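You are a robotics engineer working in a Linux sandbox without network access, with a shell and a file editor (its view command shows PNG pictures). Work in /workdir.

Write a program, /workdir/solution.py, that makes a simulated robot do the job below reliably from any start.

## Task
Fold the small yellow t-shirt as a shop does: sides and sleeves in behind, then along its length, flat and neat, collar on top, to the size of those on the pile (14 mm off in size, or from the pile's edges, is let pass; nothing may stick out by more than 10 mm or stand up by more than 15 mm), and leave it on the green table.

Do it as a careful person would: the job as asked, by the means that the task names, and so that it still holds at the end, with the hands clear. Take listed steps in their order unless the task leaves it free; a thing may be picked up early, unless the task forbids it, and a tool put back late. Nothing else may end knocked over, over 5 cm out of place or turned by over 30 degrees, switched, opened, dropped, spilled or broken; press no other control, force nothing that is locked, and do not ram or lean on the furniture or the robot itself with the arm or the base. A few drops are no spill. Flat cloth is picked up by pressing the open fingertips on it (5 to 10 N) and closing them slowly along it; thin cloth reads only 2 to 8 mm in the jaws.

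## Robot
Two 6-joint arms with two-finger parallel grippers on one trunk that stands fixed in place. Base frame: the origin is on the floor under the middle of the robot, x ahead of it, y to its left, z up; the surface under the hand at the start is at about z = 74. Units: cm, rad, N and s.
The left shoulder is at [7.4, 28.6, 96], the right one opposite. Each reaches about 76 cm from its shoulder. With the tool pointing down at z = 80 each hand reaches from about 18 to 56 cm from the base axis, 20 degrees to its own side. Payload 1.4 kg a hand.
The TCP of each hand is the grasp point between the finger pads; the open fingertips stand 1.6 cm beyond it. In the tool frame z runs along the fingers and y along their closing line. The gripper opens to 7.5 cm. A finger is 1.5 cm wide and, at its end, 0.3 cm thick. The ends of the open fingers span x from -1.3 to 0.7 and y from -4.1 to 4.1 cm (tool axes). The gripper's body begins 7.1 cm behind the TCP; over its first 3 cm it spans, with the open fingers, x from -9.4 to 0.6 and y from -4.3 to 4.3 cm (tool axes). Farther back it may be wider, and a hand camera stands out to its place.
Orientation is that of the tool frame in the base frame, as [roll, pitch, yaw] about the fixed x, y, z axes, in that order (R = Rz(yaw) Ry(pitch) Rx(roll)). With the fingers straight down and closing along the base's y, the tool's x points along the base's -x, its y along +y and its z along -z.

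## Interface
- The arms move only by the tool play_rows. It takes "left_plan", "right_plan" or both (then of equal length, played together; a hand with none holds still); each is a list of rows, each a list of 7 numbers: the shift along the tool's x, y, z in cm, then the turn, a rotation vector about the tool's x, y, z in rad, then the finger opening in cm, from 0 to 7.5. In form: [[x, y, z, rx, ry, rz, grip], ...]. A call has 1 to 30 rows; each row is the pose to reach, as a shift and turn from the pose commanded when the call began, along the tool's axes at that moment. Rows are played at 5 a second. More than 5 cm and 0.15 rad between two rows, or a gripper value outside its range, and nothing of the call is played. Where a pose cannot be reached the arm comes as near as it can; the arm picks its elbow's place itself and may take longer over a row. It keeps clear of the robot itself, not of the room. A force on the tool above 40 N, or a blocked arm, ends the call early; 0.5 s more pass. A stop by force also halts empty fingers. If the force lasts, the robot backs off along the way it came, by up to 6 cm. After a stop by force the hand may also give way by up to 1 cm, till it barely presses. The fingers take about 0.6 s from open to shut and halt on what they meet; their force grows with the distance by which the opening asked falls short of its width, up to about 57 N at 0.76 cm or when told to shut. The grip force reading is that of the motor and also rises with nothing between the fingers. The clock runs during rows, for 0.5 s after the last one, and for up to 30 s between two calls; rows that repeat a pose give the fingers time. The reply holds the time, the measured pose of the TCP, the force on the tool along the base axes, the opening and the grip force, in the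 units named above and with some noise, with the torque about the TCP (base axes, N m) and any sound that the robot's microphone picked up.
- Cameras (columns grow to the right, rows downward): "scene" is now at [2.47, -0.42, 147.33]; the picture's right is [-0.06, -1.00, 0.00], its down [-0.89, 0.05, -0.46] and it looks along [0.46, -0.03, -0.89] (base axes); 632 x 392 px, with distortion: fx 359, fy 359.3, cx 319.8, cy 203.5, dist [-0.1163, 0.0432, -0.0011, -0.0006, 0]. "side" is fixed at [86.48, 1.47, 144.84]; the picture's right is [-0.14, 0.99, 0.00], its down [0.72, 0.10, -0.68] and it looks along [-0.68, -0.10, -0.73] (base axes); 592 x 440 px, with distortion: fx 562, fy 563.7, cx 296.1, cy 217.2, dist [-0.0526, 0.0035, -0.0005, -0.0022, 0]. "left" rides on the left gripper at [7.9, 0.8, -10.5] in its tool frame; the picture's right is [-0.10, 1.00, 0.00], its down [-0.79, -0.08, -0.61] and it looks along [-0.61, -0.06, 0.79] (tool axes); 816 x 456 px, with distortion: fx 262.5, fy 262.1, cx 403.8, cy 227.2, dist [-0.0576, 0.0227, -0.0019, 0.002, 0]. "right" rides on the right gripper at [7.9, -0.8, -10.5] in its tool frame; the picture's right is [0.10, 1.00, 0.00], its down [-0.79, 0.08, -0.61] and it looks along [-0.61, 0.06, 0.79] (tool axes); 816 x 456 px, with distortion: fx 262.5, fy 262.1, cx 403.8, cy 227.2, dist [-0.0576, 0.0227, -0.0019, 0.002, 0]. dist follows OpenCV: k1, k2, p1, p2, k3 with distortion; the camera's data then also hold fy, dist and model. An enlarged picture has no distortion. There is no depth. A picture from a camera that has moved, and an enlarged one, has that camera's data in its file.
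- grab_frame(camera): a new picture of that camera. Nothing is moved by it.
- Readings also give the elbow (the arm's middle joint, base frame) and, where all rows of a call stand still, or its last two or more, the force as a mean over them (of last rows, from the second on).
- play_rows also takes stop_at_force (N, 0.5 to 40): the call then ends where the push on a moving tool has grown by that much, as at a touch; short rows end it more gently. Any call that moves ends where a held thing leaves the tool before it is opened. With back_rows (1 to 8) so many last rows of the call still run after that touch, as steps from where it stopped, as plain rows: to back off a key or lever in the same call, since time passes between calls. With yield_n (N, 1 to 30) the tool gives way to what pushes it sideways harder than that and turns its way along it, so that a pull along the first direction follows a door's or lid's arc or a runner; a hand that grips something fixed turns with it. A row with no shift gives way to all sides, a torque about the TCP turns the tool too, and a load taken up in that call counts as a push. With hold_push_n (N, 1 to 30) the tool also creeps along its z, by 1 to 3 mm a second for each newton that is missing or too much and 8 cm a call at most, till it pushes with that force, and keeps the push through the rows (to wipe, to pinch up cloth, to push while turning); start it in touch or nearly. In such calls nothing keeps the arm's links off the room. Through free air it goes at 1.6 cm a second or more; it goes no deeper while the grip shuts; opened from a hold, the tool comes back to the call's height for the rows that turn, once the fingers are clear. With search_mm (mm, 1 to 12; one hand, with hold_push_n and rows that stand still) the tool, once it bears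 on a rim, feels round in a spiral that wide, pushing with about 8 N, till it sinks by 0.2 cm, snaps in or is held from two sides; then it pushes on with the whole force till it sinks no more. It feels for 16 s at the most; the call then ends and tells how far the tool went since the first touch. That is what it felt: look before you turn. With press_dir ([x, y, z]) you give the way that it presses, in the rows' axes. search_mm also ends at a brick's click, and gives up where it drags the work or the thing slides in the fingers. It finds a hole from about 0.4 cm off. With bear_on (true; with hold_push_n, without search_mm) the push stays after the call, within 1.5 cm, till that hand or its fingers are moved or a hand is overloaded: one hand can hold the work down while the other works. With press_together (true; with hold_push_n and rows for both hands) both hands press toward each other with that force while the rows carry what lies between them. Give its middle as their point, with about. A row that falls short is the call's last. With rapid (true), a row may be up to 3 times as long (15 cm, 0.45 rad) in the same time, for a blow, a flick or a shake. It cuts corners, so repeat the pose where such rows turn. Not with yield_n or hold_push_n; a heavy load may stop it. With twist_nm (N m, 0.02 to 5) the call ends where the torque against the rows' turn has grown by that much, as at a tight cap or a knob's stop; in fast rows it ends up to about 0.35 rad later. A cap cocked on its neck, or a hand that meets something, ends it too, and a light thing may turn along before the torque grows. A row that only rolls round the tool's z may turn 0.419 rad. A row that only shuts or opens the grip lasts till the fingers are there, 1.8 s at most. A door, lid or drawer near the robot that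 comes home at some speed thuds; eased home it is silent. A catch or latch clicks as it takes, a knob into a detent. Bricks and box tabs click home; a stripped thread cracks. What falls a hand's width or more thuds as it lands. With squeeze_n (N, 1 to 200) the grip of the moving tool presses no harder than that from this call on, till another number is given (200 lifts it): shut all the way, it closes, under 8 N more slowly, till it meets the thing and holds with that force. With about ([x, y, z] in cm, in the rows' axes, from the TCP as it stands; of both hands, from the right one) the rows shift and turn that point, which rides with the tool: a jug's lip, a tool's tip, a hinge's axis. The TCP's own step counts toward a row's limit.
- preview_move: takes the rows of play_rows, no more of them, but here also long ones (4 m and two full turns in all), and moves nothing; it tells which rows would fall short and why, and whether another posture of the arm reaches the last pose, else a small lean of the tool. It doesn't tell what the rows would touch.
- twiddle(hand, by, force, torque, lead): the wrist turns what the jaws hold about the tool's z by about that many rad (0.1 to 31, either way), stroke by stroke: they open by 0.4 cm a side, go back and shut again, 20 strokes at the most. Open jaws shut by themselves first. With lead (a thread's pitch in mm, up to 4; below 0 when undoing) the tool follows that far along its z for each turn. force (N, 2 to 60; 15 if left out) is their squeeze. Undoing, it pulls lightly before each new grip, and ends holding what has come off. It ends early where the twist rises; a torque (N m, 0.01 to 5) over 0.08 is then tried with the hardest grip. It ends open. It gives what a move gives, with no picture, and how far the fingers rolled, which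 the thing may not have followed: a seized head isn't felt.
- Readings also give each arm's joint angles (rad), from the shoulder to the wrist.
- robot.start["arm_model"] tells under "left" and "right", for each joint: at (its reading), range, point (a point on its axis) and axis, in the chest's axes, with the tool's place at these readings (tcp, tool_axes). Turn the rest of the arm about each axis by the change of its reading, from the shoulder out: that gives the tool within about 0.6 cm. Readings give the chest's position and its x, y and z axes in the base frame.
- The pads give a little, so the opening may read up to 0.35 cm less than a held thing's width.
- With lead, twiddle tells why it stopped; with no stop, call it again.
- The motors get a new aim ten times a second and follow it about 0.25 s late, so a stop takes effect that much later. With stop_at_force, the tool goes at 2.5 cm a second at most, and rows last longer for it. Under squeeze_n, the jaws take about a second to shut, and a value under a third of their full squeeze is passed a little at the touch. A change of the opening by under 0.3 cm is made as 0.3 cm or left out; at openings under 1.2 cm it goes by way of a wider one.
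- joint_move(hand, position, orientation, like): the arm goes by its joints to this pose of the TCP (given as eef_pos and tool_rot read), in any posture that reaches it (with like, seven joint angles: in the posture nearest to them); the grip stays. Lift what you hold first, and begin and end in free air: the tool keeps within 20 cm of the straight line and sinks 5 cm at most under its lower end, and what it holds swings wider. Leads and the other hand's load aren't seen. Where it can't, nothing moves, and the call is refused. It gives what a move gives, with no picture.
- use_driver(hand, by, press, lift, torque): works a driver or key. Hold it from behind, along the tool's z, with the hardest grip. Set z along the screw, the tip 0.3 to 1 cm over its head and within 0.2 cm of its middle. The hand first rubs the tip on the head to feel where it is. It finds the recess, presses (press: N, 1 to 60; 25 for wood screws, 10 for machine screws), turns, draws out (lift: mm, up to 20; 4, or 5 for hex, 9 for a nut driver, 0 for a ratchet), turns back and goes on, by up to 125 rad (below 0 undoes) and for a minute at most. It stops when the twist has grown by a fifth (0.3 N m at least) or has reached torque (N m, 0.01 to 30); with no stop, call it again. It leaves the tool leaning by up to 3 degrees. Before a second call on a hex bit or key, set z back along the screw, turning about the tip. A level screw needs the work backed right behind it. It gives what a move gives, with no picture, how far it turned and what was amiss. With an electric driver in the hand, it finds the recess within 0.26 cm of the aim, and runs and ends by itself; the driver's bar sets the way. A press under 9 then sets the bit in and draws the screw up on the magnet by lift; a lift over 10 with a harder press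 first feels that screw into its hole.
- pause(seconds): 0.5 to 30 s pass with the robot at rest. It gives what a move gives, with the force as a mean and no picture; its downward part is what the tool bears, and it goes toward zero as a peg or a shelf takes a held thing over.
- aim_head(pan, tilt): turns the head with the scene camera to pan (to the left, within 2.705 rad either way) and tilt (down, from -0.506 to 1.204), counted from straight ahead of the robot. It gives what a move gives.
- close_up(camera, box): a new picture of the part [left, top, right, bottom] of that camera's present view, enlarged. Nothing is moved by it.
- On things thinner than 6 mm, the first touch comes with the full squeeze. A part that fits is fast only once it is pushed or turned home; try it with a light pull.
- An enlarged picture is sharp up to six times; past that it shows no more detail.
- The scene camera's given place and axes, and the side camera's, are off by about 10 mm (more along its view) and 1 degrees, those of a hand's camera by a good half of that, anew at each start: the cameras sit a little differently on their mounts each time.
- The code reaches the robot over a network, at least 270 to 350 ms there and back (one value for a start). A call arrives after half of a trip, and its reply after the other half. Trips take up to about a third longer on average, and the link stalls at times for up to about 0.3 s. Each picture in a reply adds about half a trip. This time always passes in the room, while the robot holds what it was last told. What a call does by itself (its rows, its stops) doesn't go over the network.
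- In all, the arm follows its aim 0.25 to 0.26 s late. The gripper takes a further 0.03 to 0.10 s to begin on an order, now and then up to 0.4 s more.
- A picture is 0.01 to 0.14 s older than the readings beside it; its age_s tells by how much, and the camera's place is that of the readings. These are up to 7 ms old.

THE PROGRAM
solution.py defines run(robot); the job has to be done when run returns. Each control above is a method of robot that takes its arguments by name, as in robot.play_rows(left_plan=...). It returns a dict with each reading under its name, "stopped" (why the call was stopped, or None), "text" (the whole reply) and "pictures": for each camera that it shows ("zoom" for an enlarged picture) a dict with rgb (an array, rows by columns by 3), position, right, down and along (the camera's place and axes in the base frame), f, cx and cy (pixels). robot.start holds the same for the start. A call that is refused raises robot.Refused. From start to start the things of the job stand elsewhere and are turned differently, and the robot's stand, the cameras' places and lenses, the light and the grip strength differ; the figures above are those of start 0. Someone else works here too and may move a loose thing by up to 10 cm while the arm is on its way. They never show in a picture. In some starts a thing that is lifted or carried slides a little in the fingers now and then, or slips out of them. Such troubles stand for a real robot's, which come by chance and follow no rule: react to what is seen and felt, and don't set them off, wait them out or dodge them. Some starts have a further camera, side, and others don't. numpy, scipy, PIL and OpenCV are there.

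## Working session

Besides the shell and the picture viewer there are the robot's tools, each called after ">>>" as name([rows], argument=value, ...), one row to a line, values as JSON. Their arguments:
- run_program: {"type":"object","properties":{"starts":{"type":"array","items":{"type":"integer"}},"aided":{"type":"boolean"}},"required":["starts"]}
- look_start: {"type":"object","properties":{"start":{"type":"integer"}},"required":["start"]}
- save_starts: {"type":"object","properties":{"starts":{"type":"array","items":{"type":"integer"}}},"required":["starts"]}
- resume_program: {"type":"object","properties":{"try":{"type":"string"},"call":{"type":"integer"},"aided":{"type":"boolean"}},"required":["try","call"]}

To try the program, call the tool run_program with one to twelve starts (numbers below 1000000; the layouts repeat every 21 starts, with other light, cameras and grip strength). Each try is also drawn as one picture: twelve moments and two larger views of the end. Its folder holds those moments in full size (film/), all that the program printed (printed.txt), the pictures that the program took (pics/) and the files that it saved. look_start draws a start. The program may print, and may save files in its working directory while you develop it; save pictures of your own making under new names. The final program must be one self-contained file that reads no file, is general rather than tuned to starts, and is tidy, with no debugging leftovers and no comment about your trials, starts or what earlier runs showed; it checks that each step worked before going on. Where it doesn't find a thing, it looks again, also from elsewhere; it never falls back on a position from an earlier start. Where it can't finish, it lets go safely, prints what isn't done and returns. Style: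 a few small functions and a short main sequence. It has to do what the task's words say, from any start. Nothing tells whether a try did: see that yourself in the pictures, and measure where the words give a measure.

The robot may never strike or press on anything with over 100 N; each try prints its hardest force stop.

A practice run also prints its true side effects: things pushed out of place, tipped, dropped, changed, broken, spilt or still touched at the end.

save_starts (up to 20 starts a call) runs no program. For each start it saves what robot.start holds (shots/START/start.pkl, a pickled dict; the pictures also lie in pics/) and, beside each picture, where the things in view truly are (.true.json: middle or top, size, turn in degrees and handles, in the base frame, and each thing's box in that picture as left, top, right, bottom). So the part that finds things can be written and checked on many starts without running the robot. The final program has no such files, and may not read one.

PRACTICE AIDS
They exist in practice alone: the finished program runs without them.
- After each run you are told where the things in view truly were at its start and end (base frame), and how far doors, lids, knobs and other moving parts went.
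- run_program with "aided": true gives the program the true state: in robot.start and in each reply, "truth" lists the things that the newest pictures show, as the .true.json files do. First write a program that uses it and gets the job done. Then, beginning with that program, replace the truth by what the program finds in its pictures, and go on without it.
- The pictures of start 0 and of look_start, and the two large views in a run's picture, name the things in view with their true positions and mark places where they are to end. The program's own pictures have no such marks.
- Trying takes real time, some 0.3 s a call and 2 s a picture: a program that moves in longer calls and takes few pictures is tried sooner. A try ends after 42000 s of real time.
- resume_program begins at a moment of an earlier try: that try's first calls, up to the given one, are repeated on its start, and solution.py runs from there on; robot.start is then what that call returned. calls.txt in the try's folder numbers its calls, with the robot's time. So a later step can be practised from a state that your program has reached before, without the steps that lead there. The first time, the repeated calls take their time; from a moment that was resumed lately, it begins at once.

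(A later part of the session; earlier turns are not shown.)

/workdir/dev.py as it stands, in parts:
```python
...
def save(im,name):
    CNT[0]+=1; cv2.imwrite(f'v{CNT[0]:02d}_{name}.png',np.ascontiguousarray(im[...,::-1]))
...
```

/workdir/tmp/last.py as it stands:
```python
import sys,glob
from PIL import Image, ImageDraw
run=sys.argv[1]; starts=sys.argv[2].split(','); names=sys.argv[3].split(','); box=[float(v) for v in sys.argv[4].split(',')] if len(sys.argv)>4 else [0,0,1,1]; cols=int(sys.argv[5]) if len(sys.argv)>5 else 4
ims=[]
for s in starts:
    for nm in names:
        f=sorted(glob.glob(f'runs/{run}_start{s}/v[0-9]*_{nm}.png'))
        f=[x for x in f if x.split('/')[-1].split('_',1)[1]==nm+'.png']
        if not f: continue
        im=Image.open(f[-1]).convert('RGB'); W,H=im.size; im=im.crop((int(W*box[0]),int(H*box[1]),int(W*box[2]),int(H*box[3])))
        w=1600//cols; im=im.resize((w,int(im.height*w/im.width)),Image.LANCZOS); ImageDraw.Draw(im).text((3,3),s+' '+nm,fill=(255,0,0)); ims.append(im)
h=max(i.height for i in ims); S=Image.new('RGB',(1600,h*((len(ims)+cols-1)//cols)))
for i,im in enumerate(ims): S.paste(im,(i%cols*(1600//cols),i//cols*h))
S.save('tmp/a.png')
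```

View /workdir/tmp/a.png

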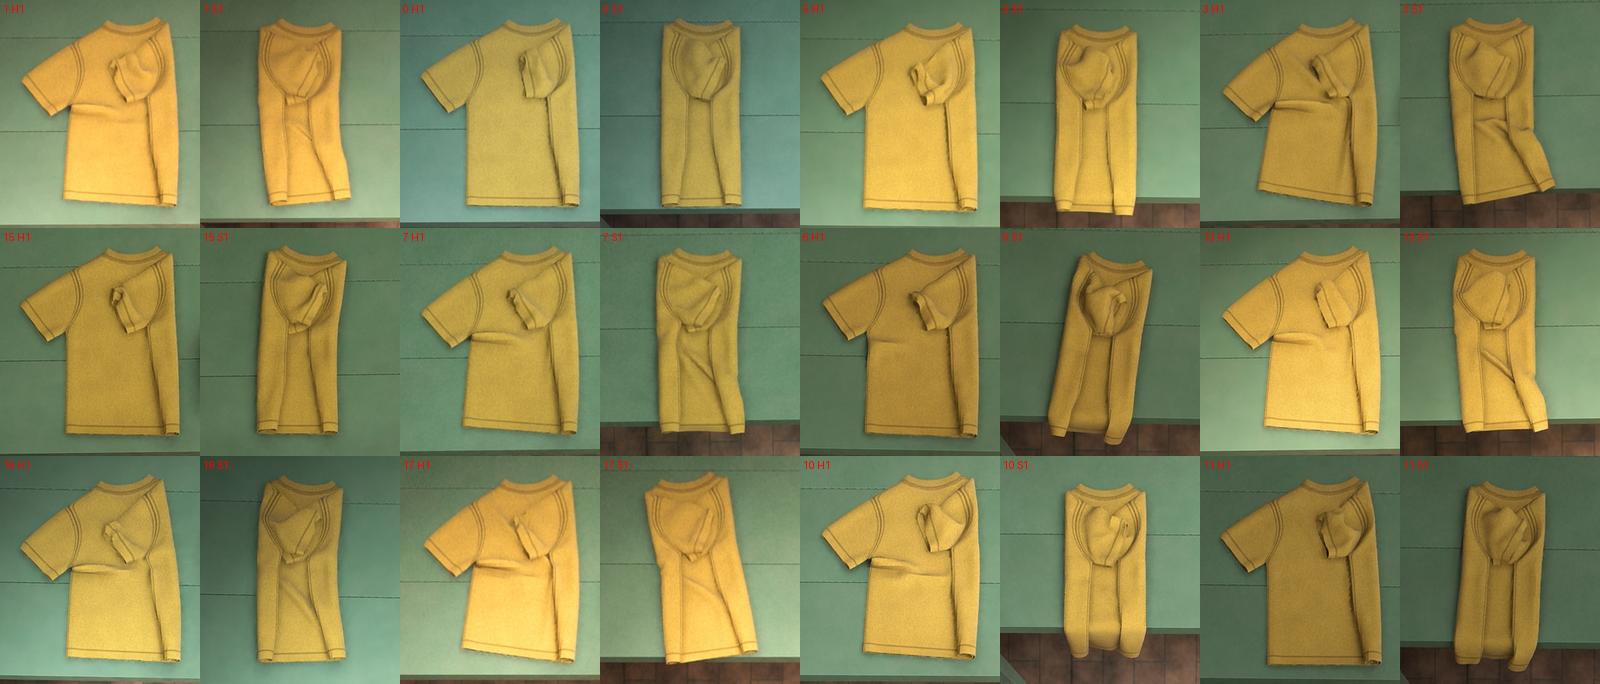

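```bash
cd /workdir; python3 tmp/last.py 018 1,3,15,7,13,19,17,10 H0,H1 0.15,0.1,0.85,0.9 8; cp tmp/a.png tmp/b.png; python3 tmp/last.py 017 1,3,15,7,13,19,17,10 B,C 0.15,0.1,0.85,0.9 8; python3 - <<'E'
from PIL import Image
a,b=Image.open('tmp/b.png'),Image.open('tmp/a.png'); S=Image.new('RGB',(1600,a.height+b.height)); S.paste(a,(0,0)); S.paste(b,(0,a.height)); S.save('tmp/a.png')
E
for r in 017 018; do for s in 1 3 15 7 13 19 17 10; do echo -n "$r/$s "; grep -E "\] slide " runs/${r}_start$s/log.txt | awk '{print}' | sed -E 's/.*F \[[^,]*,[^,]*, ([^]]*)\].*/\1/' | tr '\n' ' '; echo; done; done
```

```text
017/1 10.7 9.7 7.3 
017/3 9.8 10.2 6.0 
017/15 8.1 9.0 3.9 
017/7 11.8 9.2 5.7 
017/13 9.6 7.4 6.5 
017/19 12.0 10.4 3.4 
017/17 9.4 8.0 4.7 
017/10 10.4 9.0 5.8 
018/1 9.1 10.4 -0.4 10.2 10.5 -0.2 6.1 7.1 0.3 
018/3 7.7 6.6 0.0 10.4 -1.6 9.7 9.3 -0.9 6.3 6.3 -1.0 5.9 6.3 -0.7 
018/15 7.9 8.7 -1.3 10.8 10.9 -1.0 4.1 7.8 -0.6 
018/7 6.8 8.9 -1.2 9.1 8.2 -0.6 7.0 6.4 -0.6 
018/13 5.8 7.0 -0.5 8.5 9.1 -0.6 7.5 6.1 -0.5 
018/19 10.0 9.4 -0.1 10.2 10.1 -0.4 3.7 6.4 -0.6 
018/17 4.8 4.3 -0.8 7.4 8.6 -0.7 9.5 8.4 -1.0 5.9 6.1 0.0 3.9 3.8 -1.0 
018/10 5.5 5.4 -0.9 10.1 8.2 -1.3 6.4 6.8 -0.6 
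```

View /workdir/tmp/a.png

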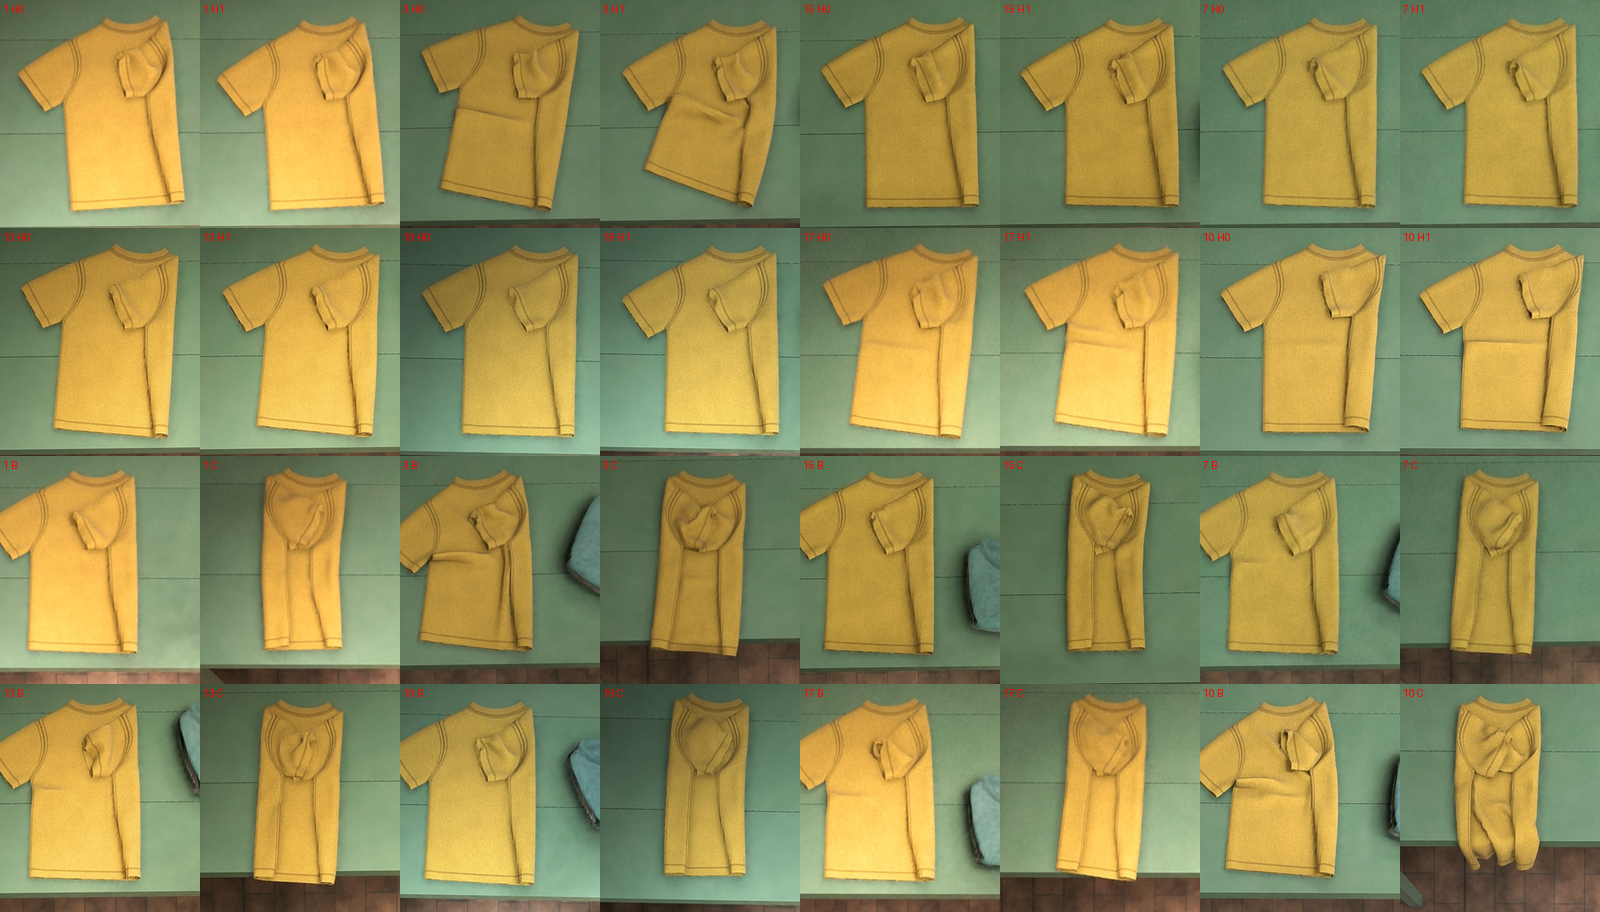

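```bash
cd /workdir; python3 tmp/last.py 017 7,13 Eheld_left,Eheld_right 0,0,1,1 2; for s in 1 0 5 15 7 6 13 19 10 11; do echo "== $s"; grep -E "CORNERS|HEM|LAND|HELDEND|SIZE E" runs/019_start$s/log.txt | tail -7 | sed -E 's/np.float64\(([0-9]+\.[0-9])[0-9]*\)/\1/g' | tr -s ' ' | cut -c1-110; done
```

```text
== 1
 CORNERS [33.46 6.14] [32.73 -7.62] PICK [31.88 4.15] [30.17 -5.99]
 HEM [34.97 -0.77 -0.04] short 0.0 [-0.92 1.65] [-0.79 1.8 ]
 LAND 3.5 None [3.69 0.04] [ 3.76 -0.12] [7.29 7.47]
 LAND 1.3 [17.59 18.64] [ 1.78 -0.16] [1.69 0.46] [5.18 5.05]
 LAND 0 [17.27 18.25] [ 0.26 -0. ] [0.2 0.05] [2.63 2.47]
 HELDEND {'left': 17.2, 'right': 17.9}
 SIZE E len 18.2 hem 0 wid 16.1 {'left': 17.5, 'right': 18.1}
== 0
 CORNERS [34.01 6.82] [34.3 -6.37] PICK [32.29 -4.61] [31.4 3.84]
 HEM [37.03 2.89 -0.11] short -2.0 [-3.43 -0.33] [-2.09 0.5 ]
 LAND 3.5 None [ 3.62 -0.06] [ 3.55 -0.1 ] [7.33 7.23]
 LAND 1.3 [17.65 17.97] [ 1.61 -0.03] [1.51 0.3 ] [4.63 4.79]
 LAND 0 [16.84 17.22] [ 0.44 -0.15] [0.27 0.1 ] [3.43 3.14]
 HELDEND {'left': 16.6, 'right': 17.1}
 SIZE E len 17.6 hem 0 wid 16.5 {'left': 16.8, 'right': 17.6}
== 5
 CORNERS [34.47 6.54] [34.79 -6.49] PICK [33.05 5.17] [32.51 -4.95]
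 HEM [36.57 -0.6 -0.01] short -1.6 [-2.35 0.44] [-2.33 1.03]
 LAND 3.5 None [ 3.47 -0.1 ] [3.74 0.13] [7.5 7.42]
 LAND 1.3 [17.72 16.88] [ 1.6 -0.09] [1.55 0.12] [4.84 4.47]
 LAND 0 [17. 16.69] [ 0.35 -0.02] [0.56 0.24] [2.99 3.32]
 HELDEND {'left': 16.8, 'right': 16.5}
 SIZE E len 17.0 hem 0 wid 16.6 {'left': 17.1, 'right': 16.6}
== 15
 CORNERS [34.14 6.42] [33.64 -6.88] PICK [32.5 4.49] [31.93 -5.45]
 HEM [34.99 -0.58 -0.03] short 0.0 [-1.39 1.03] [-0.65 1.54]
 LAND 3.5 None [ 3.52 -0.02] [3.97 0.11] [7.15 7.31]
 LAND 1.3 [18.35 17.47] [1.45 0.15] [1.73 0.14] [4.48 4.82]
 LAND 0 [17.86 16.77] [ 0.42 -0.18] [0.15 0.16] [3.13 3.17]
 HELDEND {'left': 16.9, 'right': 16.7}
 SIZE E len 17.1 hem 0 wid 16.3 {'left': 17.2, 'right': 17.1}
== 7
 CORNERS [34.32 6.91] [34.45 -7.04] PICK [32.43 5.52] [32.45 -5.45]
 HEM [36.3 1.05 -0.05] short -1.3 [-2.81 0.01] [-2.37 1.16]
 LAND 3.5 None [3.55 0.12] [ 3.76 -0.02] [7.33 7.38]
 LAND 1.3 [17.44 17.35] [ 1.71 -0.15] [1.47 0.13] [4.95 4.65]
 LAND 0 [17.12 16.93] [ 0.26 -0.16] [0.46 0.08] [2.87 2.97]
 HELDEND {'left': 17.0, 'right': 16.7}
 SIZE E len 17.1 hem 0 wid 16.6 {'left': 17.0, 'right': 17.1}
== 6
 CORNERS [34.92 6.15] [34.53 -6.62] PICK [32.64 4.02] [32.84 -4.97]
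 HEM [35.61 -3.27 0.08] short -0.6 [-1.42 0.52] [-1.64 1.18]
 LAND 3.5 None [3.66 0.1 ] [ 3.66 -0.03] [7.38 7.25]
 LAND 1.3 [18.18 17.5 ] [ 1.42 -0.2 ] [ 1.31 -0.03] [4.73 4.21]
 LAND 0 [17.85 17.14] [0.33 0. ] [0.4 0.34] [3.11 3.31]
 HELDEND {'left': 17.2, 'right': 17.1}
 SIZE E len 17.4 hem 0 wid 16.4 {'left': 17.4, 'right': 17.2}
== 13
 CORNERS [34.79 6.12] [34.47 -6.9 ] PICK [32.43 5.22] [33.16 -5.08]
 HEM [36.66 1.16 -0.05] short -1.7 [-3.05 0.12] [-2.96 0.53]
 LAND 3.5 None [3.51 0.06] [ 3.67 -0.02] [7.29 7.23]
 LAND 1.3 [17.54 17.56] [ 1.62 -0.16] [1.42 0.15] [4.77 4.73]
 LAND 0 [16.97 16.96] [ 0.24 -0.22] [0.22 0.06] [3.01 3.01]
 HELDEND {'left': 16.8, 'right': 16.8}
 SIZE E len 17.2 hem 0 wid 16.4 {'left': 17.1, 'right': 17.0}
== 19
 CORNERS [32.12 5.72] [31.69 -7.83] PICK [30.82 4.07] [30.41 -6.58]
 HEM [35.17 3.7 -0.14] short -0.2 [-1.57 -0.04] [-0.29 0.67]
 LAND 3.5 None [ 3.72 -0.11] [ 3.42 -0.19] [7.41 7.13]
 LAND 1.3 None [ 1.82 -0.04] [1.49 0.07] [5. 4.92]
 LAND 0 [17.09 18.66] [ 0.33 -0.1 ] [0.27 0.1 ] [2.8 3.18]
 HELDEND {'left': 17.0, 'right': 18.6}
 SIZE E len 18.5 hem 0 wid 17.1 {'left': 17.6, 'right': 18.4}
== 10
 CORNERS [34.49 6.84] [34.49 -6.79] PICK [32.68 4.74] [33.14 -4.62]
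 HEM [39.31 -0.72 0.03] short -0.9 [-1.83 -0.7 ] [-2.11 0.06]
 LAND 3.5 None [3.72 0.01] [ 3.58 -0.03] [7.28 7.58]
 LAND 1.3 [17.45 18.38] [ 1.36 -0.14] [1.78 0.27] [4.54 5.09]
 LAND 0 [17.28 17.26] [ 0.33 -0.6 ] [ 0.22 -0.27] [3.02 2.82]
 HELDEND {'left': 16.8, 'right': 17.1}
 SIZE E len 17.4 hem 0 wid 16.1 {'left': 17.3, 'right': 17.4}
== 11
 CORNERS [34.63 6.78] [34.67 -6.42] PICK [32.91 5.09] [33.09 -4.48]
 HEM [37.02 -1.45 0.02] short -1.6 [-2.55 0.44] [-2.52 1.2 ]
 LAND 3.5 None [3.79 0.22] [4.34 0.2 ] [7.36 7.35]
 LAND 1.3 [17.89 17.03] [ 1.37 -0.05] [1.95 0.15] [4.43 4.4 ]
 LAND 0 [17.36 16.69] [ 0.34 -0.09] [0.52 0.14] [3.04 3.23]
 HELDEND {'left': 17.0, 'right': 16.7}
 SIZE E len 17.2 hem 0 wid 16.4 {'left': 17.2, 'right': 16.9}
```

View /workdir/tmp/a.png

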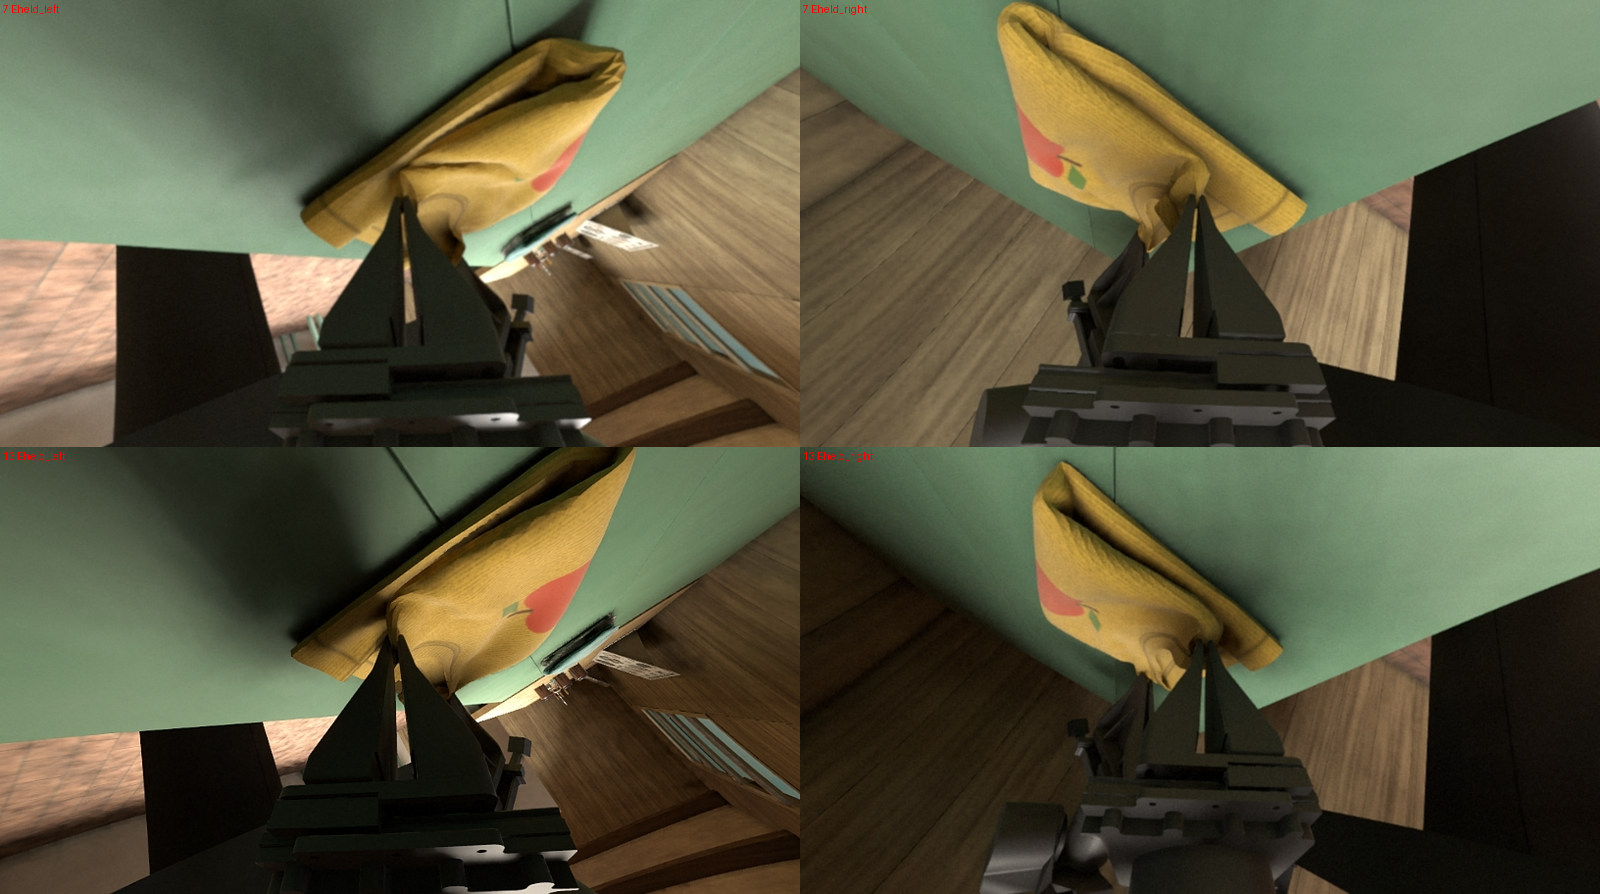

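```bash
cd /workdir; python3 tmp/shp.py 019 | cut -c1-420; awk '/AT S1/{f=1} f' runs/019_start0/log.txt | grep -E "AT |TRY|UPSET|sight.*TOUCH|  !" | cut -c1-120 | head -34
```

```text
019  0 l d-0.0 t+0.3 F3 w0.10 | r d+0.1 t+0.7 F5 w0.17 | l d+0.3 t-0.8 F7 w0.00 | l d-0.3 t-1.1 F3 w0.00 | r d+0.2 t+0.4 F5 w0.17 | l d-1.4 t-2.6 F3 w0.00 | l d+0.3 t-0.7 F4 w0.00 | r d+0.2 t+0.4 F5 w0.17 | l d+1.1 t+0.7 F3 w0.17
019  1 l d+0.0 t+0.8 F5 w0.18 | r d+0.0 t+0.9 F6 w0.00 | r d+0.3 t-0.1 F4 w0.26
019 10 l d+0.3 t+0.7 F4 w0.19 | r d+0.0 t+1.1 F5 w0.19
019 11 l d+0.0 t+0.5 F4 w0.21 | r d-0.0 t+0.8 F6 w0.27
019 13 l d+0.0 t-0.5 F4 w0.24 | r d-0.2 t+0.9 F5 w0.18
019 15 l d+0.1 t+0.7 F5 w0.10 | r d-0.2 t+0.3 F5 w0.21
019 17 l d-0.4 t+0.9 F4 w0.30 | r d+0.4 t+0.4 F4 w0.24
019 19 l d-0.4 t+0.7 F6 w0.25 | r d-0.6 t+0.5 F5 w0.20
019  3 l d-0.2 t+0.4 F4 w0.18 | r d+0.1 t+0.5 F5 w0.22
019  5 l d-0.4 t+0.4 F4 w0.40 | r d+0.3 t+0.0 F6 w0.36
019  6 l d+0.8 t+0.3 F6 w0.22 | r d-0.2 t+0.5 F4 w0.15
019  7 l d-0.1 t+0.2 F5 w0.20 | r d+0.2 t+0.2 F4 w0.20
   AT S1 [27.25  0.72  0.  ] pile -49.3
   sight left TOUCH at [61.7   7.26 74.09] off [-0.17 -1.37  0.32] turn [ 1.1 -5.5 -1.1] q 0.96 n 370
   sight right TOUCH at [61.75 -5.42 74.12] off [-0.71  1.25  0.22] turn [-1.2 -3.9 -0.2] q 0.96 n 348
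      ! ['stopped in row 3 (left hand): the held thing left the tool; the commanded pose is now the measured one']
   TRY 0 ['right']
   sight left TOUCH at [60.81  7.99 74.02] off [-0.9  -0.96  0.43] turn [ 3.5 -5.1  0.2] q 0.9 n 329
   TRY 1 ['right']
   sight left TOUCH at [61.18  8.58 74.04] off [-1.79 -1.2   0.43] turn [ 2.4 -3.8 -0.7] q 0.95 n 317
   TRY 2 ['right']
UPSET the fingers caught no cloth
   AT S2 [31.31  3.71 -0.11] pile -49.3
   AT S3 [26.4   2.93 -0.15] pile -49.3
   AT S4 [28.36  2.61 -0.15] pile -49.3
   sight left TOUCH at [63.37  2.92 74.15] off [-0.59 -2.26  0.36] turn [ 2.2 -7.  -2. ] q 0.92 n 319
   sight right TOUCH at [60.62 -8.48 74.06] off [-1.9   0.03  0.08] turn [-2.6 -1.4 -0.5] q 0.99 n 371
   sight left TOUCH at [62.01  4.59 74.06] off [-0.51 -2.33  0.34] turn [ 2.3 -6.8 -2.2] q 0.95 n 306
   TRY 0 ['right']
   sight left TOUCH at [62.09  2.5  74.14] off [-3.01 -4.11  0.4 ] turn [ 2.9 -5.8 -3.7] q 1.0 n 62
   sight left TOUCH at [61.83  7.47 74.1 ] off [-2.33 -1.78  0.54] turn [ 1.2 -6.  -4.1] q 0.0 n 0
   TRY 1 ['right']
   sight left TOUCH at [62.09  3.08 74.11] off [-2.43 -3.87  0.27] turn [ 2.7 -6.9 -4.7] q 0.97 n 222
   sight left TOUCH at [62.38  7.34 74.1 ] off [-2.16 -2.26  0.55] turn [ 0.3 -5.5 -4.6] q 0.0 n 0
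   TRY 2 ['right']
UPSET the fingers caught no cloth
   AT S5 [30.78  3.47 -0.16] pile -49.3
   AT S6 [27.27  3.8  -0.19] pile -49.3
   AT S7 [27.57  3.43 -0.19] pile -49.3
   sight left TOUCH at [63.36  2.16 74.1 ] off [-0.19 -2.33  0.23] turn [ 2.3 -6.4 -2.2] q 0.95 n 302
   sight right TOUCH at [59.97 -8.93 74.05] off [-1.5   0.63  0.07] turn [-3.4 -1.5  1.3] q 0.95 n 355
   sight left TOUCH at [61.41  4.43 74.14] off [-0.91 -1.73  0.43] turn [ 2.3 -5.9 -1.9] q 0.95 n 297
   TRY 0 ['right']
   sight left TOUCH at [62.55  2.33 74.13] off [-2.09 -4.05  0.37] turn [ 3.6 -5.7 -3.7] q 1.0 n 53
   sight left TOUCH at [61.36  6.94 74.1 ] off [-2.28 -1.83  0.47] turn [ 1.5 -4.5 -3.5] q 0.0 n 19
   TRY 1 ['right']
```

```bash
cd /workdir; ls; ls runs | tail -15
```

```text
__pycache__
dev.py
exp.py
exp_dry.py
final.py
ids.py
kin.py
lib.py
mk.sh
pics
rep.py
runs
sheet.py
shots
solution.py
start0
steps.py
steps_old.py
tmp
018_start5
018_start6
018_start7
019_start0
019_start1
019_start10
019_start11
019_start13
019_start15
019_start17
019_start19
019_start3
019_start5
019_start6
019_start7
```

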